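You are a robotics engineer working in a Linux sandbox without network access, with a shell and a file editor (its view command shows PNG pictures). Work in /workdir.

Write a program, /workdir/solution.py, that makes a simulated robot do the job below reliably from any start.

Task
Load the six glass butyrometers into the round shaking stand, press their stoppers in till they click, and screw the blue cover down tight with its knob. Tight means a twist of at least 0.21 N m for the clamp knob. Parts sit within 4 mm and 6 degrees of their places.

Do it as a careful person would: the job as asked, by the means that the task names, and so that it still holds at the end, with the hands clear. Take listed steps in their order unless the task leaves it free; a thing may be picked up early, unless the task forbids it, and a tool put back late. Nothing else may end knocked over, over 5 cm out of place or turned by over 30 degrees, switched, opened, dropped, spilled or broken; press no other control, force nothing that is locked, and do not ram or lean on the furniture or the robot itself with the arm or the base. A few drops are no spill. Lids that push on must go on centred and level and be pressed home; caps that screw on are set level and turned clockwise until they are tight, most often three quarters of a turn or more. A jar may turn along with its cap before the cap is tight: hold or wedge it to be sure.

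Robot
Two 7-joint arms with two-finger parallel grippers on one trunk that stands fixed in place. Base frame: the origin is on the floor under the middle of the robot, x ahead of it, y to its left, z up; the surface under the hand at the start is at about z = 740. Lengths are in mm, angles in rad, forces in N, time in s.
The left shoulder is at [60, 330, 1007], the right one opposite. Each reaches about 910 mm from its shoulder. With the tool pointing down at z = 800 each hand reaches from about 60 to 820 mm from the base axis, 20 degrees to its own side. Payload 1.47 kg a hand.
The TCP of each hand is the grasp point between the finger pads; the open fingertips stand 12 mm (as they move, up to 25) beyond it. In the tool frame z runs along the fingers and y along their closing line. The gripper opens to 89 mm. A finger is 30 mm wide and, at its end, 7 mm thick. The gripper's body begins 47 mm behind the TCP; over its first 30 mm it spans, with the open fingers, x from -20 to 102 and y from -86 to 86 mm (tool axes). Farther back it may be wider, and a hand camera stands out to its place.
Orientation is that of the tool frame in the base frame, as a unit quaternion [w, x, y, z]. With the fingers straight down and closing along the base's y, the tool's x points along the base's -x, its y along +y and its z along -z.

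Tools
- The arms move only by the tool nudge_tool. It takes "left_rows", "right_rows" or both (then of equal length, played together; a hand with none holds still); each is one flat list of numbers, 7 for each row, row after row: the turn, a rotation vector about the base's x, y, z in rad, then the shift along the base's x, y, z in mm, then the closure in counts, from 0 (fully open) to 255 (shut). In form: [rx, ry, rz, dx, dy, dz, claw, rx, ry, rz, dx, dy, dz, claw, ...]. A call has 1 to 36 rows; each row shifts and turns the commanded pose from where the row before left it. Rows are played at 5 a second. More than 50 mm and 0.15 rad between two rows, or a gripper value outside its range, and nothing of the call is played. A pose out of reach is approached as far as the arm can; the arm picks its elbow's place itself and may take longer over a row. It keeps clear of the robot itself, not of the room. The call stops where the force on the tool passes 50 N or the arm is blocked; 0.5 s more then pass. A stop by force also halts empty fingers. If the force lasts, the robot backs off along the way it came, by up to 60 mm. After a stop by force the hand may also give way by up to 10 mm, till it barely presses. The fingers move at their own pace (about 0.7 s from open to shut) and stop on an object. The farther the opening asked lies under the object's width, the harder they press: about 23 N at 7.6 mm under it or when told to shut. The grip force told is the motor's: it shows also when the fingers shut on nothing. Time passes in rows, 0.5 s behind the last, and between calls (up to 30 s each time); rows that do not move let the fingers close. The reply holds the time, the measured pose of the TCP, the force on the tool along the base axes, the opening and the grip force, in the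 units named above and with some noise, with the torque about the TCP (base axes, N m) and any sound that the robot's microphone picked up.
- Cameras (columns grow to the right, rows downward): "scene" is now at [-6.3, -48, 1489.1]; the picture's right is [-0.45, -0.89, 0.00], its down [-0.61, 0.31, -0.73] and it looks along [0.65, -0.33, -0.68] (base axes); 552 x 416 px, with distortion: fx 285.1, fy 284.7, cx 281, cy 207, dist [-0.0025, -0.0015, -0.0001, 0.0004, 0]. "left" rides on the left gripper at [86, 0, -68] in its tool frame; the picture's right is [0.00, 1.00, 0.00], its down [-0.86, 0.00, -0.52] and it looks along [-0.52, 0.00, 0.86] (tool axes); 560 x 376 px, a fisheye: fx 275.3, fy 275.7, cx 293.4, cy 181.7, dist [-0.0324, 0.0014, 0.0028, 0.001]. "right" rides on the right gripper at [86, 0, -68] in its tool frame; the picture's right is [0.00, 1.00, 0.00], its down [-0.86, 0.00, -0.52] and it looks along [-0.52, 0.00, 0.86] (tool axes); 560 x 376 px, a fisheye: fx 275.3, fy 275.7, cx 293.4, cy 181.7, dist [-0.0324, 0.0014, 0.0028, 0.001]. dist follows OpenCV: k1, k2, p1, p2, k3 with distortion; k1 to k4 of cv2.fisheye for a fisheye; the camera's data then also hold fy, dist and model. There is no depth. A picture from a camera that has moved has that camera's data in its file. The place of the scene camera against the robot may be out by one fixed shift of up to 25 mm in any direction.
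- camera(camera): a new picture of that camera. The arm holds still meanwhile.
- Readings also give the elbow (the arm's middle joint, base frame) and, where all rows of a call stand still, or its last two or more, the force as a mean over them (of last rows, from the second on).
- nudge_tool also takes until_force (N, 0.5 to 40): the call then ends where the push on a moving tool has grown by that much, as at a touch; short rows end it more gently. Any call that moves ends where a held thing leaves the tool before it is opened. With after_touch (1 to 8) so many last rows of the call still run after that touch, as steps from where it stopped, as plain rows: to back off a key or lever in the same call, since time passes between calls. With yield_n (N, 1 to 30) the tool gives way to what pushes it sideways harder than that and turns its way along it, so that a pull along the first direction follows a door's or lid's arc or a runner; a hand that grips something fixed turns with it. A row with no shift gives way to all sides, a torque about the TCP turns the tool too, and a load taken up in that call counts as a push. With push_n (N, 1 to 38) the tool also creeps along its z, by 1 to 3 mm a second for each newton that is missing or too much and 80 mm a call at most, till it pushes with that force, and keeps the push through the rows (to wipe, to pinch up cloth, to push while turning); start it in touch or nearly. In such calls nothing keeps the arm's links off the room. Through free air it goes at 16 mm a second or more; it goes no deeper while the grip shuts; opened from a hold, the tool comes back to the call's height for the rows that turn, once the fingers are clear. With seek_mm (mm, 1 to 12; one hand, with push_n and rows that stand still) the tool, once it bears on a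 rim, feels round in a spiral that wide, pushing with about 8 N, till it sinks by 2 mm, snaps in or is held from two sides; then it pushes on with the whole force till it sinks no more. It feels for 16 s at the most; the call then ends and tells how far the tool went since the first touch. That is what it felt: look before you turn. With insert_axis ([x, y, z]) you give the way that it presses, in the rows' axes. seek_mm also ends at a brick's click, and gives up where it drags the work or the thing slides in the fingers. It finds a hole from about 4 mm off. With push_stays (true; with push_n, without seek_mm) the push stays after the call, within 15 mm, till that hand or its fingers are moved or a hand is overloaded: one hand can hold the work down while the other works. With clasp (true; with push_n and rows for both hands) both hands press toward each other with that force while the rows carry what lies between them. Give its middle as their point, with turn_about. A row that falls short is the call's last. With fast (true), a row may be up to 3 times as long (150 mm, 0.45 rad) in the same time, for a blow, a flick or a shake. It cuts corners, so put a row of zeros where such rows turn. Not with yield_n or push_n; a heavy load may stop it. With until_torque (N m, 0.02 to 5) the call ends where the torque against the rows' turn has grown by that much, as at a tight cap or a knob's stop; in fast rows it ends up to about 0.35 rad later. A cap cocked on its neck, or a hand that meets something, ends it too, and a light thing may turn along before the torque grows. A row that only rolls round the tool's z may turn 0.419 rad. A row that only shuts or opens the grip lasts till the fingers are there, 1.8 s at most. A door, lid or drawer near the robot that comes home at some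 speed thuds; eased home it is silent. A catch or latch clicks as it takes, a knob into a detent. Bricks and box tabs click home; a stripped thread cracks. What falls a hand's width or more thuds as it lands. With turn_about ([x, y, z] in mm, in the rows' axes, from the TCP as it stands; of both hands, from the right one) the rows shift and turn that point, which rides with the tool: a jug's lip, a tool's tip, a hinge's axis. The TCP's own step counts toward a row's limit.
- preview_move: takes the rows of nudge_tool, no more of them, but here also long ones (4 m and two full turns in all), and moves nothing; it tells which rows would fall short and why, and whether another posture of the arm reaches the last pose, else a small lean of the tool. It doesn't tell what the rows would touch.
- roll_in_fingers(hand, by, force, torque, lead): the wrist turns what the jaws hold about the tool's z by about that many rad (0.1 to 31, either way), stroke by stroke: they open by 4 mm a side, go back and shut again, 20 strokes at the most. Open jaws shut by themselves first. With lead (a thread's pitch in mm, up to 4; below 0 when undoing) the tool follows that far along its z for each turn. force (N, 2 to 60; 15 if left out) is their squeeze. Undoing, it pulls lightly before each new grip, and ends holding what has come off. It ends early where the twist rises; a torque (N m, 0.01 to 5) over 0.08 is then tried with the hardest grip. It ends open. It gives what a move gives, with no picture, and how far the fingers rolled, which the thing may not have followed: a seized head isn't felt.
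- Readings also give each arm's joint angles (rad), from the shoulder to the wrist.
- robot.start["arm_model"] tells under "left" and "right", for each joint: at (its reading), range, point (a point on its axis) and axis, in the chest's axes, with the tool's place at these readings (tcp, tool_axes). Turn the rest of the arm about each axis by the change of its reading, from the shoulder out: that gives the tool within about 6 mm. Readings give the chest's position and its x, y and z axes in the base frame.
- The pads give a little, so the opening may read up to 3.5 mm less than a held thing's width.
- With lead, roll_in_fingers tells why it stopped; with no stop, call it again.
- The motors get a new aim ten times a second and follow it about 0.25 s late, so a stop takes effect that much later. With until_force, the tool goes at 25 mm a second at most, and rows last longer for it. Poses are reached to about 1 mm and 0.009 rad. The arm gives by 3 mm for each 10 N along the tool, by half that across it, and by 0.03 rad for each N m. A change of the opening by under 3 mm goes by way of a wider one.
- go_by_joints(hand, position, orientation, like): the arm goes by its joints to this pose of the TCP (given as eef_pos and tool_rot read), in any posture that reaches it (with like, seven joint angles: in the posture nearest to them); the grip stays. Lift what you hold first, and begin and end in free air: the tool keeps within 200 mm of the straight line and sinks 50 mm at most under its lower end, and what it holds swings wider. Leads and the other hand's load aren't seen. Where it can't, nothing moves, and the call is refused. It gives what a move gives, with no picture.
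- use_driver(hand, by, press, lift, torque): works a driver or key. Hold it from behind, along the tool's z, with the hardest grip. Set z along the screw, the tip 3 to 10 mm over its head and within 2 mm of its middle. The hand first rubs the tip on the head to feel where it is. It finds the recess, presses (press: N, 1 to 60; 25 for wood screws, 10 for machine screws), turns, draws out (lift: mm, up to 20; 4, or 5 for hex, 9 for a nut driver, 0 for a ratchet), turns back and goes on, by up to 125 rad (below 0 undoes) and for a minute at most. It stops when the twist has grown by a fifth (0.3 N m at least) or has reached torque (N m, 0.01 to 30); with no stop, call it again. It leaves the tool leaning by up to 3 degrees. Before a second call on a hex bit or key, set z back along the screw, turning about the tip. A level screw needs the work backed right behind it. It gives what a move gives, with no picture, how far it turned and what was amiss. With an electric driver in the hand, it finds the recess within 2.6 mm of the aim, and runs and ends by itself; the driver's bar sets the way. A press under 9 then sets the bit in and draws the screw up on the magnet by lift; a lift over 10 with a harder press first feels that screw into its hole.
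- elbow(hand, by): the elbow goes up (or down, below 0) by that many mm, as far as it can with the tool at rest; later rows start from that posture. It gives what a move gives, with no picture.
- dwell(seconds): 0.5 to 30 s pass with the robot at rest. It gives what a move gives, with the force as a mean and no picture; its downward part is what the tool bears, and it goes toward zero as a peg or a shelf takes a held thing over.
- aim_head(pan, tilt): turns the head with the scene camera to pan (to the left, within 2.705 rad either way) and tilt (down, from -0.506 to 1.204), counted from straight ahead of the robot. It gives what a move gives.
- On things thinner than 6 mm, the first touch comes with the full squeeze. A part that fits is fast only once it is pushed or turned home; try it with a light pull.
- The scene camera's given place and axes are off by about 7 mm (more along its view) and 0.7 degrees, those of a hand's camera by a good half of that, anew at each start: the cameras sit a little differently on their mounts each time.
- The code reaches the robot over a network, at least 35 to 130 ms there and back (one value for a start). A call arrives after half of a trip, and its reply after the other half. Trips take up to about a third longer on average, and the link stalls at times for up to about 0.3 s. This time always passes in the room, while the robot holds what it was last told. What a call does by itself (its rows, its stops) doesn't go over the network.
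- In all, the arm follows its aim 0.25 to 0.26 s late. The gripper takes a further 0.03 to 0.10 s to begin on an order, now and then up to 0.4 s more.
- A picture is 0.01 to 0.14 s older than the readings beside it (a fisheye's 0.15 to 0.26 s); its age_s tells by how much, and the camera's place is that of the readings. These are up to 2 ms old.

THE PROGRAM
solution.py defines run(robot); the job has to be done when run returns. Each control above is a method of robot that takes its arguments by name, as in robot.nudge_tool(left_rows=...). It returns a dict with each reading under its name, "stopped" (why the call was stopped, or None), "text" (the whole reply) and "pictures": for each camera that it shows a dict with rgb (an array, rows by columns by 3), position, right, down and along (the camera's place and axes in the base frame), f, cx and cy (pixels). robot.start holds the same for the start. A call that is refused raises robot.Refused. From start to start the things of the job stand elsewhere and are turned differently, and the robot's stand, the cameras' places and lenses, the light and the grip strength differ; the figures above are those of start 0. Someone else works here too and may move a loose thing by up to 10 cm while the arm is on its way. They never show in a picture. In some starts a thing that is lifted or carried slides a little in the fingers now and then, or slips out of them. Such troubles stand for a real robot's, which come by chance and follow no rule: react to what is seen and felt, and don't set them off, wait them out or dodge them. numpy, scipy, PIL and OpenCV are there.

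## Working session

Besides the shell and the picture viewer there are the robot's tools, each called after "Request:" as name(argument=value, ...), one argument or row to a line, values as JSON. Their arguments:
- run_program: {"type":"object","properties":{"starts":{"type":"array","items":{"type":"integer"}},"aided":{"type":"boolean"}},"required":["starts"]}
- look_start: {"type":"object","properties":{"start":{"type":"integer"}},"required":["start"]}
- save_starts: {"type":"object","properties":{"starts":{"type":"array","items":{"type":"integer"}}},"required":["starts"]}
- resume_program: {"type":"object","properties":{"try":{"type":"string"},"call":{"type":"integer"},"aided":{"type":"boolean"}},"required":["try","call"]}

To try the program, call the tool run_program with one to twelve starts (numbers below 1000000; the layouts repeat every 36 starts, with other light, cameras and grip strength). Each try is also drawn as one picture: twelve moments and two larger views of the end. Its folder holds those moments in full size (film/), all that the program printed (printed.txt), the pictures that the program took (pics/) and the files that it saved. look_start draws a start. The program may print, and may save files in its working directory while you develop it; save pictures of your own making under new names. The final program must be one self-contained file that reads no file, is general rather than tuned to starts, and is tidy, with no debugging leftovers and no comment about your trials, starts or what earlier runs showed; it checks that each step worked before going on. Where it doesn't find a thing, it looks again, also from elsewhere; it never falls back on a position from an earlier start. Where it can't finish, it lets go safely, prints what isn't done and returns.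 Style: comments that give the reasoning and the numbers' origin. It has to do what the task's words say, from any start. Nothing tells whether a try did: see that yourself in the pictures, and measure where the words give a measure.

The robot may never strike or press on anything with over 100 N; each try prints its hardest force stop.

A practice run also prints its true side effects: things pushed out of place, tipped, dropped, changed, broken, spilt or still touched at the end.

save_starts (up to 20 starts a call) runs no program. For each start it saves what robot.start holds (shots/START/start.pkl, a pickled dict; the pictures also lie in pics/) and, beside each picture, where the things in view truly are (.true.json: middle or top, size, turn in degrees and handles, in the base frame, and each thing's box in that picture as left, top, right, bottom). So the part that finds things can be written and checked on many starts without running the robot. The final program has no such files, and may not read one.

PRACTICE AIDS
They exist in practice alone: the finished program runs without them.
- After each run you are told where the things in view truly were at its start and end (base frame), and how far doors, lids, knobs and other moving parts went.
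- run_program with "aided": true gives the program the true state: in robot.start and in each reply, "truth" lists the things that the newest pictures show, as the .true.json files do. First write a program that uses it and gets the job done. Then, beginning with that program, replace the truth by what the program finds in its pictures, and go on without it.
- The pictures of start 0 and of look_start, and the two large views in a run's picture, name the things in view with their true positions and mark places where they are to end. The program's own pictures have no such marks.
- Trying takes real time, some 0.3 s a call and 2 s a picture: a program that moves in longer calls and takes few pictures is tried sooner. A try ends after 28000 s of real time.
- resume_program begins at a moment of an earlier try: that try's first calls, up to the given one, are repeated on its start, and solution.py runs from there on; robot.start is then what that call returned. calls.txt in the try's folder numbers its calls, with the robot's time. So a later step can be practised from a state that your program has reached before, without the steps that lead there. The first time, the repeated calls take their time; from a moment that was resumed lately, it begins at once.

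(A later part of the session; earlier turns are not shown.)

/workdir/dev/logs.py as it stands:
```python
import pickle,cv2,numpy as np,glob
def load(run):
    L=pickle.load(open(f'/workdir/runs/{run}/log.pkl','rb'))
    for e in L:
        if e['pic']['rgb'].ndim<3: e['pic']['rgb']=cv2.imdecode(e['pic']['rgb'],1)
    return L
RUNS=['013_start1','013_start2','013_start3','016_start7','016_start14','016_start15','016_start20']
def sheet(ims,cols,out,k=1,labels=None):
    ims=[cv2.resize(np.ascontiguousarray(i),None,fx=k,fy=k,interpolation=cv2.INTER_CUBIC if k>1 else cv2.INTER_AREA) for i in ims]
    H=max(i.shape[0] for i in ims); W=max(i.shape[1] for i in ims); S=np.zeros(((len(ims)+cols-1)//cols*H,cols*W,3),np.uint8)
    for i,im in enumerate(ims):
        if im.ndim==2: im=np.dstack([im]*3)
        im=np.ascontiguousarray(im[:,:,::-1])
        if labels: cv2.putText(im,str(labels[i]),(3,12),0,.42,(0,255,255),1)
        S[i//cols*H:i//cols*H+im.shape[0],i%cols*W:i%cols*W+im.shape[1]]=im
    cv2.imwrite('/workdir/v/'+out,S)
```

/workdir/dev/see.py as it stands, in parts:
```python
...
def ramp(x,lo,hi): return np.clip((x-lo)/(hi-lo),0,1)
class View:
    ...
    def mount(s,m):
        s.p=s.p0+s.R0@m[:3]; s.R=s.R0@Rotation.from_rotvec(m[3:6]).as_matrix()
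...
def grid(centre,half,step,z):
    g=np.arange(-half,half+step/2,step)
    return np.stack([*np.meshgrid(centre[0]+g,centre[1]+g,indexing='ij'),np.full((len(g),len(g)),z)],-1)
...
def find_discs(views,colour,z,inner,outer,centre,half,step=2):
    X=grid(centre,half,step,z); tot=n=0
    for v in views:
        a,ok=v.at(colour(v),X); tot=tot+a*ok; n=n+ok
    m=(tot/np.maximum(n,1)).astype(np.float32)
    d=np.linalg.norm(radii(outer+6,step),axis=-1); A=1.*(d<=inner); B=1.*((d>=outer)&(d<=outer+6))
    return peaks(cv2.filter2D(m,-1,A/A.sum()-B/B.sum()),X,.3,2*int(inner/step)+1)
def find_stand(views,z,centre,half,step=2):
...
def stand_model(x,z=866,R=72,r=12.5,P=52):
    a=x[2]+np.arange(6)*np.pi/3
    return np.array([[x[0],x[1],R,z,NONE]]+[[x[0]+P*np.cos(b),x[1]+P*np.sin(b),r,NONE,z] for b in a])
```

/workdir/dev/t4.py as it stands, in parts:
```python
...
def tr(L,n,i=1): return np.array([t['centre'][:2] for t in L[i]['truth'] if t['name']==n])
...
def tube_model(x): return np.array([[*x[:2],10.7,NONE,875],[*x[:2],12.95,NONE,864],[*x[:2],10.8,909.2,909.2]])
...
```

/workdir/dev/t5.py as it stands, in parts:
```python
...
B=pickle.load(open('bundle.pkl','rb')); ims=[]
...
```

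View /workdir/v/a.png

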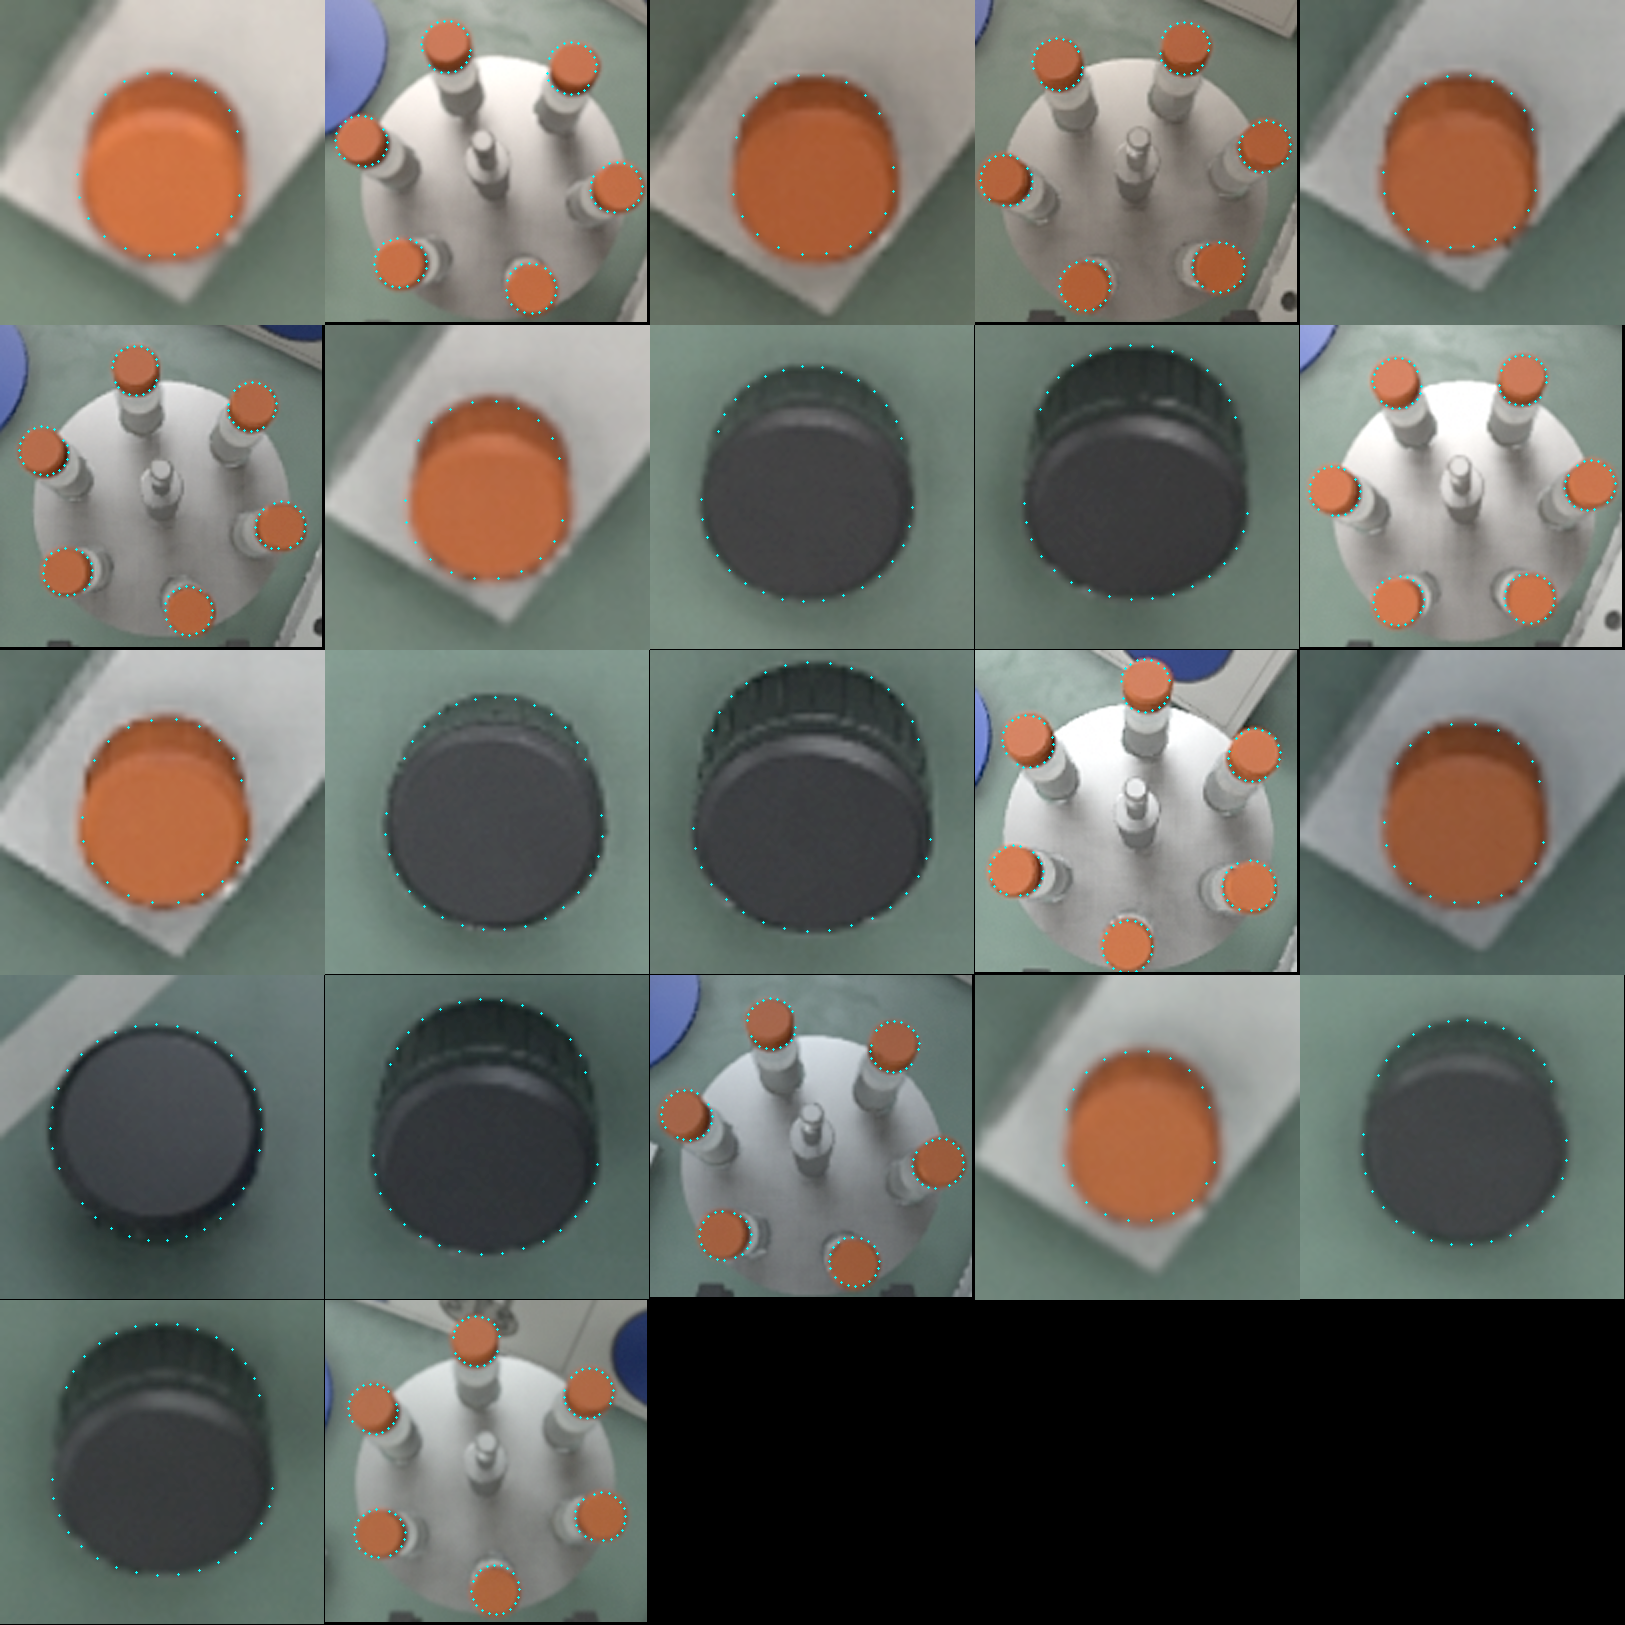

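```bash
cd /workdir/dev; cat > t6.py <<'E'
from t5 import *
ims=[]
for run in RUNS[3:]:
    L=load(run); y=B[run]; m=y[-6:]
    E={e['tag']:e for e in L}
    def th(e): return [t for t in e['truth'] if t['name']=='stand cover'][0]
    e=E['underside']; t=th(e); v=View(e['pic'],e['p'],e['R'],e['w']); z=t['foot_top_z'][0]
    c,s=find_discs([v],blue,z,66,80,t['centre'],130)[0]
    a,sup=fit([v],lambda x:np.array([[x[0],x[1],72,x[2],x[2]+7]]),[*c,z],(4,2.5,1.5)); print(run,t['centre'],z,t['yaw'],c,s,a,sup)
    X=grid(a,80,.4,a[2]); im=v.at(v.rgb.astype(np.float32),X)[0]; g=im[...,2]; lo,hi=np.percentile(g[100:300,100:300],[.5,99.5]); ims.append((np.clip((g-lo)/(hi-lo)*.8+.1,0,1)*255).astype(np.uint8)); print(lo,hi)
    for tag in ('held cover','held cover high','over stud','cover on'):
        e=E[tag]; t=th(e); v=View(e['pic'],e['p'],e['R'],e['w'],m); top=t['foot_top_z'][1]
        a,sup=fit([v],lambda x:np.array([[x[0],x[1],71.8,x[2]-22,x[2]-22]]),[*t['centre'][:2],top],(6,3,1.5,1.5)); 
        b,sup2=fit([v],lambda x:np.array([[x[0],x[1],71.8,x[2]-22,x[2]-22],[x[0],x[1],x[3],x[2],x[2]],[x[0],x[1],x[4],x[2],x[2]]]),[*a,16,4.8],(3,2,1.5))
        print('   ',tag,a-[*t['centre'][:2],top],round(sup,2),e['R'].T@(a-e['p']),'|',b[:3]-a,b[3:],round(sup2,2),'| stand',a[:2]-y[:2],a[2])
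sheet(ims,2,'a.png',1.5)
E
python t6.py
```

```text
016_start7 [540.0, -71.0, 1175.0] 1160.0 -98.0 [544. -73.] 0.9950364232063293 [ 546.83  -73.41 1155.57] 0.83
22.6327880859375 70.310546875
    held cover [-0.59  0.99  1.03] 0.95 [-0.17 -0.48  8.57] | [0. 0. 0.] [16.   4.8] 0.62 | stand [237.73 100.77] 795.0324989158598
    held cover high [-1.07  1.48  1.  ] 0.95 [ 0.08 -1.19  9.37] | [-0.28 -0.14  0.28] [15.36  4.52] 0.85 | stand [-121.76  347.26] 1190.9963061469712
    over stud [-0.62  0.93  0.47] 0.9 [ 0.07 -1.28  9.2 ] | [-0.2  -0.08  0.16] [15.46  4.38] 0.81 | stand [-0.31 -0.29] 1039.4700094396667
    cover on [-0.65  1.26  1.27] 1.0 [-36.15   0.22  35.67] | [-0.54  0.13  0.64] [15.53  4.19] 0.81 | stand [0.66 0.05] 976.2733562328083
016_start14 [540.0, -71.0, 1176.0] 1160.0 -129.0 [534. -63.] 0.9999999403953552 [ 536.42  -64.91 1163.25] 0.78
21.15625 61.48927246093749
    held cover [-0.37 -1.13  1.26] 0.89 [-0.15  1.23  9.23] | [-0.05  0.05  0.04] [15.49  4.44] 0.92 | stand [149.34 147.52] 795.260753057075
    held cover high [ 0.05 -1.85  0.56] 0.98 [-0.84  1.55  9.4 ] | [ 0.04  0.04 -0.04] [15.87  4.6 ] 0.88 | stand [-171.23  359.8 ] 1191.5598705736234
    over stud [-0.59 -1.73  0.92] 0.94 [-0.41  1.57  9.17] | [ 0.06  0.1  -0.02] [15.83  4.44] 0.84 | stand [-1.87 -2.09] 1042.9232752853266
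    cover on [-0.27 -1.47  1.75] 0.97 [-32.58   0.53  39.08] | [ 0.05  0.04 -0.01] [15.74  4.26] 0.89 | stand [-0.56  0.18] 976.749934329315
016_start15 [539.0, -68.0, 1176.0] 1161.0 -104.0 [539. -58.] 0.9995515942573547 [ 540.62  -69.13 1166.18] 0.69
19.0390234375 63.3515625
    held cover [-0.02  0.27  1.65] 0.95 [ 0.91 -0.3  10.36] | [0. 0. 0.] [16.   4.8] 0.68 | stand [206.17 101.33] 795.6472142944467
    held cover high [1.09 0.08 0.17] 0.95 [ 1.03  0.29 10.97] | [-0.2   0.05  0.16] [15.72  4.51] 0.81 | stand [-115.72  302.14] 1192.1682235401925
    over stud [ 0.22 -0.57  0.56] 0.92 [ 0.86  0.3  10.53] | [-0.17  0.11  0.12] [15.84  4.05] 0.76 | stand [-0.59 -1.51] 1040.5566713286591
    cover on [-0.08  0.14  1.69] 1.0 [-35.01   0.16  36.33] | [-0.46  0.21  0.67] [15.57  4.16] 0.85 | stand [0.11 0.2 ] 976.692499026783
016_start20 [542.0, -70.0, 1174.0] 1159.0 -114.0 [542. -64.] 0.9998128414154053 [ 544.97  -71.23 1164.29] 0.86
26.2547802734375 77.53126953124999
    held cover [-0.22 -1.02  0.8 ] 0.98 [-1.47  0.84 10.84] | [-0.2   0.06  0.19] [15.59  4.2 ] 0.83 | stand [146.74 156.01] 795.8025931432553
    held cover high [-1.1  -0.28 -0.5 ] 0.98 [-2.05  0.73 10.68] | [ 0.09  0.02 -0.07] [16.26  4.37] 0.8 | stand [-177.13  329.75] 1189.5010484983386
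    over stud [-0.06 -0.58  0.44] 0.93 [-1.61  0.75 10.94] | [-0.02  0.04  0.02] [16.03  4.35] 0.79 | stand [ 0.91 -1.55] 1037.4394719279433
    cover on [-0.09 -1.06  1.42] 0.96 [-33.97   1.33  42.41] | [-0.01  0.1  -0.06] [15.83  4.88] 0.82 | stand [-0.12 -1.03] 976.4208186683366
```

View /workdir/v/a.png

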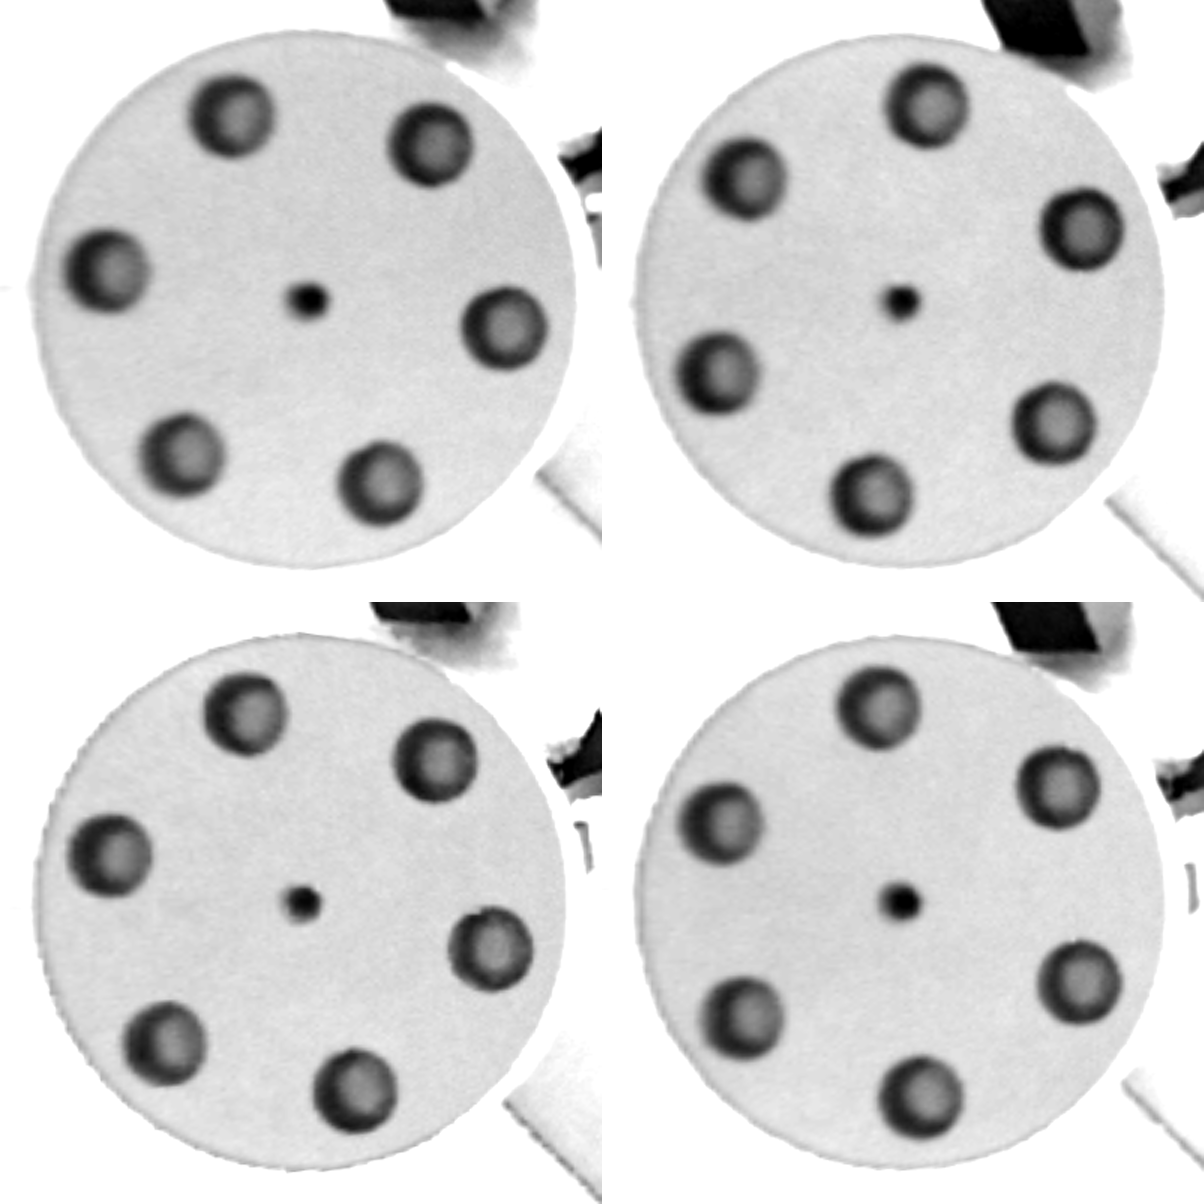

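```bash
cd /workdir; grep -h -B1 SLID runs/01[3-6]*/out.txt | cut -c1-120; cd dev; cat > t7.py <<'E'
from t5 import *
def knob_model(x): return np.array([[*x[:2],15.8,761.2,741.5]])
for run in RUNS:
    L=load(run); y=B[run]; m=y[-6:]
    E={e['tag']:e for e in L}
    if 'underside' in E:
        e=E['underside']; t=[t for t in e['truth'] if t['name']=='stand cover'][0]; v=View(e['pic'],e['p'],e['R'],e['w']); z=t['foot_top_z'][0]
        c,s=find_discs([v],blue,z,66,80,t['centre'],130)[0]
        a,sup=fit([v],lambda x:np.array([[x[0],x[1],72,x[2],x[2]+7]]),[*c,z],(4,2.5,1.5))
        ang=np.radians(np.arange(0,360,1.)); r=np.arange(43,62,1.)[:,None]
        X=np.stack([a[0]+r*np.cos(ang),a[1]+r*np.sin(ang),a[2]+0*r*ang],-1); g=v.at(v.log[...,2],X)[0].mean(0); g=g.mean()-g
        F=(g*np.exp(6j*ang)).mean(); print('yaw',(np.degrees(np.angle(F)/6)-t['yaw']+30)%60-30,abs(F),abs(F)/g.std())
    V=[View(e['pic'],e['p'],e['R'],e['w'],m) for e in L[:9]]; k=tr(L,'clamp knob')[0]
    for W in (V[:3],V):
        out=[]
        for p,s in find_discs(W,dark,752,12,23,(660,-350),380)[:6]:
            a,sup=fit(W,knob_model,p,(3,2,1.5)); out.append('%.2f %.2f %3.0f'%(s,sup,np.linalg.norm(a-k)))
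        print(run,' | '.join(out))
    out=[]
    for e in L:
        if e['tag'] in('loaded','over neck','stoppered'):
            x,s,s2=find_stand([View(e['pic'],e['p'],e['R'],e['w'],m)],866,y[:2]+30,200); out.append('%.2f/%.2f/%.0f/%.0f'%(s,s2,np.linalg.norm(x[:2]-y[:2]),(np.degrees(x[2]-y[2])+30)%60-30))
    print('    ',' '.join(out))
E
python t7.py
```

```text
  HELD over rubber stopper [  0.  -0. -32.] tilt 0 yaw -124.0 w 19.5 t 303.0 
SLID [-0.13002973  0.44171815 -2.20209495]
--
  HELD over clamp knob [ -1.  -0. -24.] tilt 1 yaw -85.0 w 31.3 t 558.3 
SLID [ 0.21623664 -0.3768389  -2.40159455]
013_start1 0.83 0.98   1 | 0.80 0.45 202 | 0.41 0.04 502 | 0.38 0.26 485 | 0.36 0.22 596 | 0.32 0.40 582
013_start1 0.85 0.97   2 | 0.72 0.43 201 | 0.45 0.24 619 | 0.38 0.06 513 | 0.37 0.28 372 | 0.34 0.26 475
     0.29/0.17/0/-2 0.19/0.18/209/19 0.43/0.20/0/1 0.24/0.18/0/1 0.40/0.20/0/1 0.28/0.17/2/-2 0.24/0.19/0/1 0.19/0.17/214/13 0.24/0.19/0/1 0.22/0.21/107/19 0.28/0.22/0/1 0.22/0.19/0/-2 0.32/0.19/0/1
013_start2 0.99 1.00   1 | 0.78 0.46 235 | 0.46 0.29 360 | 0.36 0.13 464 | 0.32 0.20 445
013_start2 0.99 1.00   1 | 0.70 0.48 235 | 0.50 0.09 468 | 0.46 0.09 496 | 0.41 0.25 362 | 0.37 0.26 452
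     0.21/0.18/2/0 0.41/0.21/0/0 0.19/0.19/209/-3 0.32/0.18/0/3 0.35/0.16/0/-3 0.33/0.21/0/-3 0.17/0.16/20/-27 0.21/0.17/0/3 0.19/0.18/209/-3 0.20/0.17/35/-24 0.23/0.15/0/-3 0.27/0.21/0/-3 0.26/0.19/0/0
013_start3 0.99 1.00   2 | 0.79 0.44 194 | 0.46 0.27 487 | 0.44 0.26 403 | 0.36 0.09 479
013_start3 0.97 1.00   2 | 0.72 0.50 195 | 0.51 0.13 548 | 0.42 0.07 480 | 0.36 0.27 403 | 0.35 0.30 492
     0.41/0.20/0/-1 0.18/0.18/212/23 0.40/0.18/0/2 0.30/0.17/0/-1 0.35/0.21/0/-1 0.33/0.19/0/-1 0.19/0.19/0/-1 0.18/0.17/203/23 0.22/0.20/0/2 0.20/0.18/0/-1 0.26/0.19/2/-1 0.27/0.19/0/-1 0.28/0.19/0/-1
yaw -0.3098589626391117 0.1599934404737045 0.6225067667465755
016_start7 0.98 0.99   2 | 0.79 0.44 248 | 0.53 0.27 538 | 0.40 0.25 346 | 0.34 0.24 432 | 0.33 0.27 352
016_start7 0.98 1.00   1 | 0.69 0.47 249 | 0.55 0.09 529 | 0.37 0.21 347
     0.26/0.18/0/1 0.46/0.21/0/1 0.28/0.18/0/1 0.40/0.21/0/1 0.40/0.16/0/-2 0.42/0.24/0/1 0.21/0.20/2/-2 0.29/0.19/0/1 0.24/0.19/0/1 0.20/0.18/0/-29 0.31/0.18/0/-2 0.33/0.24/0/-2 0.31/0.19/0/1
yaw 0.663973212401828 0.1611707057969376 0.6170820971576465
016_start14 0.95 1.00   1 | 0.72 0.49 205 | 0.47 0.35 474 | 0.41 0.25 389 | 0.36 0.27 393 | 0.36 0.16 433
016_start14 0.96 1.00   1 | 0.67 0.51 205 | 0.44 0.37 480 | 0.44 0.07 428 | 0.37 0.25 132 | 0.33 0.27 132
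     0.47/0.20/0/-1 0.19/0.17/192/-13 0.44/0.20/0/-1 0.38/0.18/0/-1 0.38/0.19/0/2 0.37/0.20/0/-1 0.19/0.19/178/-16 0.19/0.17/192/-13 0.23/0.19/0/2 0.21/0.20/0/-1 0.20/0.18/0/29 0.31/0.20/0/-4 0.33/0.21/0/-1
yaw 0.24820543017742125 0.17122999921190332 0.6195855642663773
016_start15 0.78 0.45 158 | 0.69 0.98   1 | 0.38 0.28 481 | 0.38 0.26 555 | 0.37 0.22 642 | 0.35 0.10 451
016_start15 0.74 0.96   0 | 0.71 0.45 160 | 0.47 0.12 460 | 0.37 0.11 626 | 0.35 0.31 555 | 0.33 0.29 481
     0.29/0.15/0/1 0.20/0.19/0/1 0.39/0.18/0/1 0.25/0.20/0/1 0.40/0.22/0/1 0.35/0.17/0/-2 0.27/0.20/0/1 0.19/0.15/201/7 0.23/0.21/0/4 0.23/0.22/0/-2 0.27/0.20/0/-2 0.31/0.17/0/-2 0.32/0.21/0/1
yaw 0.13632884557941338 0.1559796133500677 0.6214260399849231
016_start20 0.99 0.85   1 | 0.83 0.45 231 | 0.59 0.17 458 | 0.44 0.29 368 | 0.43 0.24 446 | 0.42 0.15 472
016_start20 0.98 0.93   0 | 0.75 0.44 229 | 0.51 0.16 510 | 0.42 0.07 486 | 0.40 0.23 372 | 0.37 0.30 444
     0.41/0.17/0/1 0.19/0.18/170/28 0.40/0.20/2/1 0.35/0.19/0/-2 0.34/0.17/0/1 0.38/0.19/0/-2 0.19/0.18/20/-29 0.19/0.18/174/28 0.23/0.20/14/-11 0.23/0.19/146/-26 0.25/0.25/2/1 0.31/0.22/0/-2 0.27/0.22/0/1
```

```bash
cd /workdir; python - <<'E'
import pickle,numpy as np
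np.set_printoptions(suppress=True,linewidth=220,precision=2)
S=[pickle.load(open(f'shots/{i}/start.pkl','rb')) for i in range(36)]
print(S[0].keys())
for k in ('left_eef_pos','right_eef_pos','left_tool_rot','right_tool_rot','left_joint angles','right_joint angles','chest position'):
    a=np.array([s[k] for s in S]); print(k,a.min(0),a.max(0))
for k,v in S[0]['arm_model']['right'].items(): print(k,np.array(v))
print(S[0]['text'][-900:])
E
grep -n "roll\|snap" runs/016_start14/calls.txt | cut -c1-400 | tail -5; cat runs/016_start14/printed.txt | head -30
```

```text
dict_keys(['stopped', 'text', 't', 'left_eef_pos', 'left_tool_rot', 'left_force', 'left_torque', 'left_grip_width', 'left_grip_force', 'left_joint angles', 'left_elbow', 'right_eef_pos', 'right_tool_rot', 'right_force', 'right_torque', 'right_grip_width', 'right_grip_force', 'right_joint angles', 'right_elbow', 'chest position', 'chest axes', 'head pan, tilt', 'pictures', 'arm_model'])
left_eef_pos [ 344.5  -74.  1036. ] [ 463.   429.2 1138. ]
right_eef_pos [ 322.3 -541.7 1033. ] [ 432.7 -374.4 1138.2]
left_tool_rot [ 0. -0.  1.  0.] [0. 0. 1. 0.]
right_tool_rot [0. 0. 1. 0.] [0. 0. 1. 0.]
left_joint angles [-1.41 -1.26 -0.98  1.4  -0.77  1.31 -2.76] [1.55 0.31 0.91 2.11 0.4  2.2  2.79]
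right_joint angles [-1.29 -0.72  0.25  1.86  0.1   1.32  2.39] [-0.94 -0.31  0.76  2.3   0.31  1.7   2.62]
chest position [  -0.3   -0.2 1006.8] [   0.2    0.1 1007.2]
at [-1.03 -0.58  0.31  2.04  0.17  1.66  2.39]
range [[-3.05  3.05]
 [-2.02  2.06]
 [-3.05  3.05]
 [-0.05  3.16]
 [-3.05  3.05]
 [-1.66  3.11]
 [-3.05  3.05]]
point [[  60.  -330.     0. ]
 [  60.  -330.     0. ]
 [ -21.6 -192.6  245.6]
 [  13.7 -220.3  272.8]
 [ 266.7 -440.   377.9]
 [ 266.7 -440.   377.9]
 [ 322.2 -492.   280.9]]
axis [[ 0.    0.    1.  ]
 [ 0.86  0.51  0.  ]
 [-0.28  0.47  0.84]
 [ 0.69  0.71 -0.17]
 [ 0.73 -0.68  0.08]
 [ 0.68  0.73  0.  ]
 [ 0.    0.   -1.  ]]
slides [False False False False False False False]
tcp [ 322.3 -491.9  131.1]
tool_axes [[-1. -0. -0.]
 [-0.  1.  0.]
 [ 0.  0. -1.]]
t: 0.0
left_eef_pos: [448.3, 429.0, 1071.6]
left_tool_rot: [0.0, 0.0, 1.0, 0.0]
left_force: [-1.6, -0.6, 0.3]
left_torque: [-0.02, 0.0, -0.04]
left_grip_width: 88.9
left_grip_force: 0.1
left_joint angles: [-1.244, -0.419, 0.806, 2.007, 0.3, 1.44, 2.618]
left_elbow: [69.5, 235.4, 1287.5]
right_eef_pos: [322.3, -492.0, 1138.2]
right_tool_rot: [0.001, 0.0, 1.0, 0.0]
right_force: [-0.4, -0.6, -0.7]
right_torque: [-0.02, -0.03, -0.02]
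right_grip_width: 88.8
right_grip_force: 0.1
right_joint angles: [-1.035, -0.578, 0.314, 2.039, 0.171, 1.655, 2.388]
right_elbow: [12.8, -221.6, 1281.0]
chest position: [0.0, 0.1, 1006.9]
chest axes: [[1.0, -0.0002, 0.0], [0.0002, 1.0, 0.0], [0.0, 0.0, 1.0]]
head pan, tilt: [-0.464, 0.752]
468:468 629.8 s roll_in_fingers
471:471 690.9 s roll_in_fingers
474:474 716.5 s roll_in_fingers
```

```bash
cd /workdir; grep -h -i "seek\|felt\|spiral" runs/0*/printed.txt runs/0*/out.txt | cut -c1-420 | head -20; echo; grep -h -o "stopped[^|]*" runs/0*/printed.txt runs/0*/out.txt | sed 's/[0-9.]\+/N/g' | sort | uniq -c | cut -c1-300; grep -h -o "heard[^|]*" runs/0*/printed.txt runs/0*/out.txt | sort | uniq -c; grep -h "^TOP\|^COVER\|^KNOB" runs/016*/out.txt
```

```text
seek t 360.5 p [ 694.8 -435.3  965. ] F [-0.5 -0.2 -0.3] T [ 0.    0.   -0.03] w 19.8 22.9 the right tool went since the first touch: [-0.4, -0.2, -0.8] | heard: snap | stops so far: 1, the hardest at 50 N | stopped in row 2 (right hand): it sank and bears again, or is held from two sides; the commanded pose is now the measured one
seek t 420.6 p [ 666.1 -348.7  965.1] F [-0.5 -0.6  0.3] T [0.   0.   0.01] w 19.8 22.8 the right tool went since the first touch: [-1.7, 5.0, -11.8] | heard: snap | stops so far: 1, the hardest at 50 N | stopped in row 2 (right hand): it sank and bears again, or is held from two sides; the commanded pose is now the measured one
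seek t 552.1 p [ 655.7 -401.2 1014.6] F [ 3.3 -6.6  8.1] T [-0.13  0.08  0.02] w 31.8 22.8 the right tool went since the first touch: [-0.4, 0.3, 0.0]

     70 stopped None pics []
      2 stopped in row N (right hand): it sank and bears again, or is held from two sides; the commanded pose is now the measured one
     42 stopped in row N (right hand): the force on the tool changed by as much as was 
     39 stopped in row N (right hand): the force on the tool changed by as much as was asked; the commanded pose now lies on the row's line, as far along as the tool got
      1 stopped in row N (right hand): the force on the tool passed its limit at N N (the readings are from after the stop); the commanded pose is now the measured one
      1 stopped in row N (right hand): the held thing left the tool; the commanded pose 
      1 stopped stopped in row N (right hand): the force on the tool passed its limit at N N (the readings are from after the stop); the commanded pose is now the measured one pics []
      1 stopped', 'text', 't', 'left_eef_pos', 'left_tool_rot', 'left_force', 'left_torque', 'left_grip_width', 'left_grip_force', 'left_joint angles', 'left_elbow', 'right_eef_pos', 'right_tool_rot', 'right_force', 'right_torque', 'right_grip_width', 'right_grip_force', 'right_joint angles', 'right
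      1 stopped', 'text', 'taken', 'truth', 'pictures']) taken
     14 stopped'])
      7 stopped: the twist at the wrist rose to the torque asked for
      1 heard: snap
     28 heard: snap 
      1 heard: thud
COVER -20 45 48.25434574682299 55.90711161595164 53.379752549497994
TOP [  0.4   1.  975.2] [-1.1 -0.3  1.2]
KNOB 0 25 40.99825421858168 190.94493454441508 164.03822931203638
TOP [   0.4    0.9 1006.1] [ 2.1  2.  -0.1]
COVER -40 55 31.654651166424287 75.46371512906406 45.7133815407627
TOP [  0.7  -0.  975.6] [-0.8 -0.4  0.8]
KNOB 0 60 14.762869435529296 126.13074292367708 22.438889499783187
TOP [   0.3   -0.2 1006. ] [ 0.   0.2 -0.2]
COVER -20 45 38.67460211598086 58.941149948961844 57.555938155362014
TOP [  -1.     0.3 1003.1] [ 1.1  2.7 -2.7]
TOP [ -0.8   0.2 975.3] [-0.2  0.9  0.1]
KNOB -10 20 39.99223114304641 156.8135073053384 147.34687085758864
TOP [   0.5    0.1 1006. ] [-4.2  1.7  0.7]
COVER -35 55 17.42508893315994 89.61757434562612 30.958656304760922
TOP [  -0.    -0.2 1003.7] [-1.5 -0.6 -1.2]
TOP [  0.2   0.2 975.5] [-0.3 -0.2  0.7]
KNOB -15 15 41.780790630592946 183.31697208739715 151.07605757189856
TOP [   0.3   -0.1 1006. ] [ 1.  -0.9  0.5]
```

```bash
cd /workdir/dev; cat > t8.py <<'E'
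from t5 import *
def stopper_model(x): return np.array([[*x[:2],9.8,771.2,758.6]])
def cover_model(x): return np.array([[*x[:2],71.8,748.7,748.4]])
for run in RUNS[3:]:
    L=load(run); y=B[run]; m=y[-6:]; E={e['tag']:e for e in L}
    def held(m):
        out=[]
        for tag in ('held cover','held cover high','over stud','cover on'):
            e=E[tag]; t=[t for t in e['truth'] if t['name']=='stand cover'][0]; v=View(e['pic'],e['p'],e['R'],e['w'],m); top=t['foot_top_z'][1]
            a,sup=fit([v],lambda x:np.array([[x[0],x[1],71.8,x[2]-21.3,x[2]-21.6]]),[*t['centre'][:2],top],(6,3,1.5,1.5)); out.append((e['R'].T@(a-e['p']))[1])
        e=E['knob over']; v=View(e['pic'],e['p'],e['R'],e['w'],m); b,sup=fit([v],lambda x:np.array([[x[0],x[1],71.8,x[2]-21.3,x[2]-21.6]]),a,(6,3,1.5,1.5))
        return np.mean(out[:3]).round(2),a-[*y[:2],0],b-[*y[:2],0]
    print(run,m[:3],np.degrees(m[3:]),*held(m))
    def model(x): return np.vstack([stand_model(x,866.3,72.2,12.4,52.05),cover_model(x[3:])]+[stopper_model(x[5+2*i:]) for i in range(6)]+[tube_model(x[17+2*i:]) for i in range(6)])
    for extra in ([],[9,11,12],[35,37,48]):
        V=[View(e['pic'],e['p'],e['R'],e['w']) for e in L[:9]+[[e for e in L if e['tag']!='lost'][i] for i in extra if i<30]+[e for e in L if 35 in extra and e['tag'] in('hover rubber stopper','hover stand cover')]]
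        for v in V: v.mount(m)
        z,sup=fit(V,model,y,(2,1.5,1.5),True); y0=y; y=z; print('      ',len(V),z[-6:-3],np.degrees(z[-3:]),*held(z[-6:]),z[:2]-y0[:2]); y=y0
E
python t8.py
```

```text
016_start7 [ 4.14  1.11 -3.37] [-0.53 -0.17  0.06] -0.98 [  0.66   0.05 975.57] [  0.89   0.01 975.2 ]
       9 [ 4.22  1.22 -3.41] [-0.51 -0.19  0.07] -0.96 [  0.66   0.02 975.51] [  0.87  -0.02 975.26] [0.01 0.01]
       12 [ 4.08  1.32 -3.6 ] [-0.5  -0.16  0.03] -0.99 [  0.57   0.03 975.58] [  0.89   0.06 975.45] [ 0.02 -0.  ]
       16 [ 3.75  1.26 -3.1 ] [-0.49 -0.11  0.05] -1.19 [  0.78   0.17 975.27] [  0.64   0.11 974.98] [0.02 0.02]
016_start14 [1.09 1.51 4.6 ] [ 0.07  0.63 -0.47] 1.45 [ -0.56   0.18 976.05] [  0.17   0.07 975.69]
       9 [1.13 1.62 4.56] [ 0.08  0.63 -0.48] 1.47 [ -0.63   0.17 976.06] [  0.14   0.05 975.75] [0.01 0.  ]
       12 [1.06 1.58 4.63] [ 0.08  0.62 -0.43] 1.36 [ -0.5    0.25 975.99] [  0.15   0.07 975.67] [-0.04  0.04]
       16 [0.87 1.41 4.78] [ 0.06  0.66 -0.45] 1.29 [ -0.42   0.28 975.9 ] [  0.08   0.17 975.48] [0.02 0.01]
016_start15 [ 3.01  5.53 -3.05] [-0.27 -0.04 -0.  ] 0.1 [  0.11   0.2  975.99] [  0.97   0.25 975.56]
       9 [ 3.07  5.66 -3.11] [-0.25 -0.05 -0.  ] 0.12 [  0.03   0.2  976.01] [  0.94   0.22 975.65] [0.01 0.01]
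       12 [ 2.98  6.08 -3.03] [-0.18 -0.04 -0.05] 0.11 [ -0.07   0.17 975.78] [  0.7    0.16 975.68] [0.02 0.05]
       16 [ 2.89  5.55 -2.8 ] [-0.26 -0.02 -0.02] 0.05 [  0.24   0.18 975.76] [  0.83   0.27 975.34] [0.01 0.01]
016_start20 [-1.74  0.28 -6.66] [-0.1  -0.01 -0.02] 0.77 [ -0.12  -1.03 975.72] [ -0.03  -0.75 975.1 ]
       9 [-1.66  0.33 -6.69] [-0.09 -0.02 -0.01] 0.81 [ -0.16  -1.05 975.73] [ -0.04  -0.78 975.13] [0. 0.]
       12 [-1.71  0.34 -6.61] [-0.09 -0.02 -0.  ] 0.75 [ -0.09  -1.03 975.66] [ -0.05  -0.79 975.07] [-0.04  0.03]
       17 [-2.04  0.29 -6.57] [-0.1   0.04 -0.03] 0.65 [ -0.05  -0.96 975.62] [ -0.07  -0.68 975.05] [-0.02  0.01]
```

```bash
cd /workdir/dev; cat > t9.py <<'E'
from t5 import *
ims=[]
for run in RUNS:
    L=load(run); y=B[run]; m=y[-6:]; out=[]
    for I in (range(9),[i for i,e in enumerate(L) if e['tag']=='hover rubber stopper']):
      V=[View(L[i]['pic'],L[i]['p'],L[i]['R'],L[i]['w'],m) for i in I]; e=L[I[0]]; v=V[0]
      g=np.percentile([u.log[...,1] for u in V],80,axis=0).astype(np.float32); h=e['w']/2
      for x in (-10,0,10):
        Y,Z=np.meshgrid(np.arange(h-22,h+25,.2),np.arange(-10,30,1.))
        def side(s,c): return ramp(v.at(g,e['p']+np.stack([x+0*Y,s*Y+c,Z],-1)@e['R'].T)[0],lo,hi)
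        lo,hi=-9,9; a=side(1,0)*18-9; lo,hi=np.percentile(a,[20,80]); lo,hi=lo+.3*(hi-lo),hi-.3*(hi-lo)
        cs=np.arange(-4,4.01,.05); d=[abs(side(1,c)-side(-1,c)).mean() for c in cs]; c=cs[np.argmin(d)]; out.append('%5.2f(%.3f)'%(c,min(d)))
      ims+=[(side(1,c)*255).astype(np.uint8),(side(-1,c)*255).astype(np.uint8)]
    print(run,*out)
sheet([cv2.resize(i,None,fx=1,fy=5) for i in ims],4,'a.png')
E
python t9.py
```

```text
013_start1 -0.55(0.051) -1.00(0.071) -0.10(0.137) -0.80(0.089) -1.35(0.120) -0.65(0.217)
013_start2 -0.50(0.031) -0.30(0.033) -0.65(0.087) -1.10(0.027) -1.20(0.028) -1.50(0.108)
013_start3  1.05(0.041)  0.80(0.036)  1.15(0.054)  0.95(0.042)  0.80(0.038)  1.00(0.103)
016_start7 -0.90(0.045) -1.15(0.038) -0.85(0.111) -0.85(0.048) -1.05(0.056) -0.70(0.179)
016_start14  1.40(0.039)  1.45(0.036)  1.50(0.013)  0.85(0.014)  0.85(0.027)  0.80(0.127)
016_start15  0.05(0.020) -0.00(0.038)  0.25(0.035) -0.55(0.030) -0.55(0.031) -0.45(0.160)
016_start20  0.85(0.029)  0.95(0.018)  0.70(0.013)  0.65(0.019)  0.50(0.042)  0.30(0.115)
```

```bash
cd /workdir/dev; cat > t10.py <<'E'
from t5 import *
import json
np.set_printoptions(precision=2)
rows=[]
for i in range(36):
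    s=pickle.load(open(f'../shots/{i}/start.pkl','rb'))
    for cam in ('scene','right'):
        pic=s['pictures'][cam]; T=json.load(open(f'../shots/{i}/pics/000_{cam}.true.json')); T=T if isinstance(T,list) else T.get('things',T)
        lg=np.log(cv2.GaussianBlur(pic['rgb'].astype(np.float32),(0,0),.7)+4); c=np.stack([lg[...,0]-lg[...,1],lg[...,2]-lg[...,1],lg[...,1]],-1)
        if cam=='right':
            v=View(pic,np.array(s['right_eef_pos']),np.diag([-1.,1,-1]),89); X=grid((600,-380),200,4,740); a,ok=v.at(c,X); m=(ok>0)&(X[...,0]-X[...,1]>780)
            if m.sum()<200: continue
            a=a[m]; tb=np.median(a,0); d=np.linalg.norm(a[:,:2]-tb[:2],axis=1)
            G=a[(a[:,2]>tb[2]+.25)&(d>.1)]; g=np.median(G,0) if len(G)>20 else np.full(3,np.nan)
            print(i,m.sum(),tb,np.percentile(d,[25,50,70]),'grey',g,'diff',g-tb)
E
python t10.py
```

```text
0 7793 [-0.03 -0.09  4.74] [0.03 0.06 0.11] grey [-0.01  0.04  5.46] diff [0.02 0.13 0.71]
1 7658 [-0.   -0.07  5.01] [0.04 0.06 0.11] grey [nan nan nan] diff [nan nan nan]
2 7776 [ 0.02 -0.09  4.77] [0.03 0.05 0.12] grey [nan nan nan] diff [nan nan nan]
3 7510 [-0.04 -0.05  4.76] [0.04 0.06 0.13] grey [nan nan nan] diff [nan nan nan]
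4 7646 [ 0.01 -0.08  4.72] [0.03 0.05 0.11] grey [nan nan nan] diff [nan nan nan]
5 7815 [-0.06 -0.04  4.86] [0.03 0.06 0.15] grey [nan nan nan] diff [nan nan nan]
6 8372 [-0.1  -0.    4.93] [0.05 0.08 0.11] grey [-0.    0.    5.56] diff [0.1  0.   0.62]
7 7400 [-0.02 -0.05  4.92] [0.03 0.05 0.12] grey [nan nan nan] diff [nan nan nan]
8 7430 [-0.02 -0.01  4.7 ] [0.03 0.05 0.12] grey [nan nan nan] diff [nan nan nan]
9 8113 [-0.06 -0.1   4.95] [0.05 0.08 0.09] grey [ 0.   -0.01  5.54] diff [0.07 0.09 0.59]
10 7801 [-0.07 -0.02  5.04] [0.03 0.06 0.1 ] grey [nan nan nan] diff [nan nan nan]
11 7564 [ 0.01 -0.06  4.93] [0.03 0.05 0.12] grey [nan nan nan] diff [nan nan nan]
12 7455 [ 0.02 -0.08  4.76] [0.04 0.05 0.13] grey [nan nan nan] diff [nan nan nan]
13 7176 [-0.05 -0.01  4.95] [0.03 0.05 0.13] grey [nan nan nan] diff [nan nan nan]
14 7820 [-0.06 -0.04  4.93] [0.04 0.07 0.13] grey [nan nan nan] diff [nan nan nan]
15 7650 [-0.09  0.    4.7 ] [0.03 0.05 0.09] grey [nan nan nan] diff [nan nan nan]
16 6999 [ 0.06 -0.13  4.75] [0.04 0.05 0.08] grey [nan nan nan] diff [nan nan nan]
17 7379 [-0.16  0.04  4.69] [0.03 0.05 0.14] grey [nan nan nan] diff [nan nan nan]
18 8875 [-0.05 -0.11  4.96] [0.05 0.08 0.1 ] grey [-0.04  0.01  5.54] diff [0.   0.12 0.58]
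19 7441 [-0.02 -0.09  4.95] [0.03 0.06 0.13] grey [nan nan nan] diff [nan nan nan]
20 7770 [-0.08 -0.05  4.83] [0.03 0.06 0.15] grey [nan nan nan] diff [nan nan nan]
21 7606 [-0.03 -0.11  4.74] [0.04 0.06 0.12] grey [-0.02 -0.    5.53] diff [0.01 0.1  0.79]
22 7975 [-0.01 -0.06  5.08] [0.04 0.06 0.12] grey [nan nan nan] diff [nan nan nan]
23 7923 [-0.05 -0.01  4.91] [0.03 0.05 0.11] grey [nan nan nan] diff [nan nan nan]
24 8087 [-0.01 -0.04  4.83] [0.04 0.05 0.1 ] grey [nan nan nan] diff [nan nan nan]
25 7837 [-0.08 -0.01  4.97] [0.04 0.06 0.12] grey [nan nan nan] diff [nan nan nan]
26 7597 [ 0.01 -0.13  5.07] [0.06 0.08 0.11] grey [ 0.   -0.01  5.56] diff [-0.01  0.12  0.49]
27 7547 [ 0.02 -0.19  4.71] [0.04 0.07 0.13] grey [ 0.   -0.07  5.53] diff [-0.02  0.11  0.82]
28 7869 [ 0.01 -0.11  4.79] [0.04 0.06 0.12] grey [ 0.   -0.    5.56] diff [-0.01  0.11  0.76]
29 7530 [ 0.01 -0.08  4.94] [0.04 0.05 0.08] grey [nan nan nan] diff [nan nan nan]
30 8558 [-0.04 -0.09  4.95] [0.04 0.07 0.09] grey [nan nan nan] diff [nan nan nan]
31 7207 [-0.03  0.    5.03] [0.03 0.04 0.11] grey [nan nan nan] diff [nan nan nan]
32 7618 [-0.06 -0.04  4.72] [0.03 0.06 0.15] grey [nan nan nan] diff [nan nan nan]
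33 7872 [-0.02 -0.04  4.86] [0.03 0.05 0.13] grey [nan nan nan] diff [nan nan nan]
34 8563 [-0.05 -0.08  4.71] [0.06 0.08 0.1 ] grey [nan nan nan] diff [nan nan nan]
35 7442 [ 0.04 -0.16  4.81] [0.04 0.06 0.1 ] grey [ 0.   -0.02  5.55] diff [-0.03  0.14  0.74]
```

```bash
cd /workdir/dev; python - <<'E'
from logs import *
S=[pickle.load(open(f'../shots/{i}/start.pkl','rb')) for i in (0,15,16,17,27,35)]
sheet([s['pictures']['right']['rgb'] for s in S],3,'a.png',1,(0,15,16,17,27,35))
E
```

```text
(no output)
```

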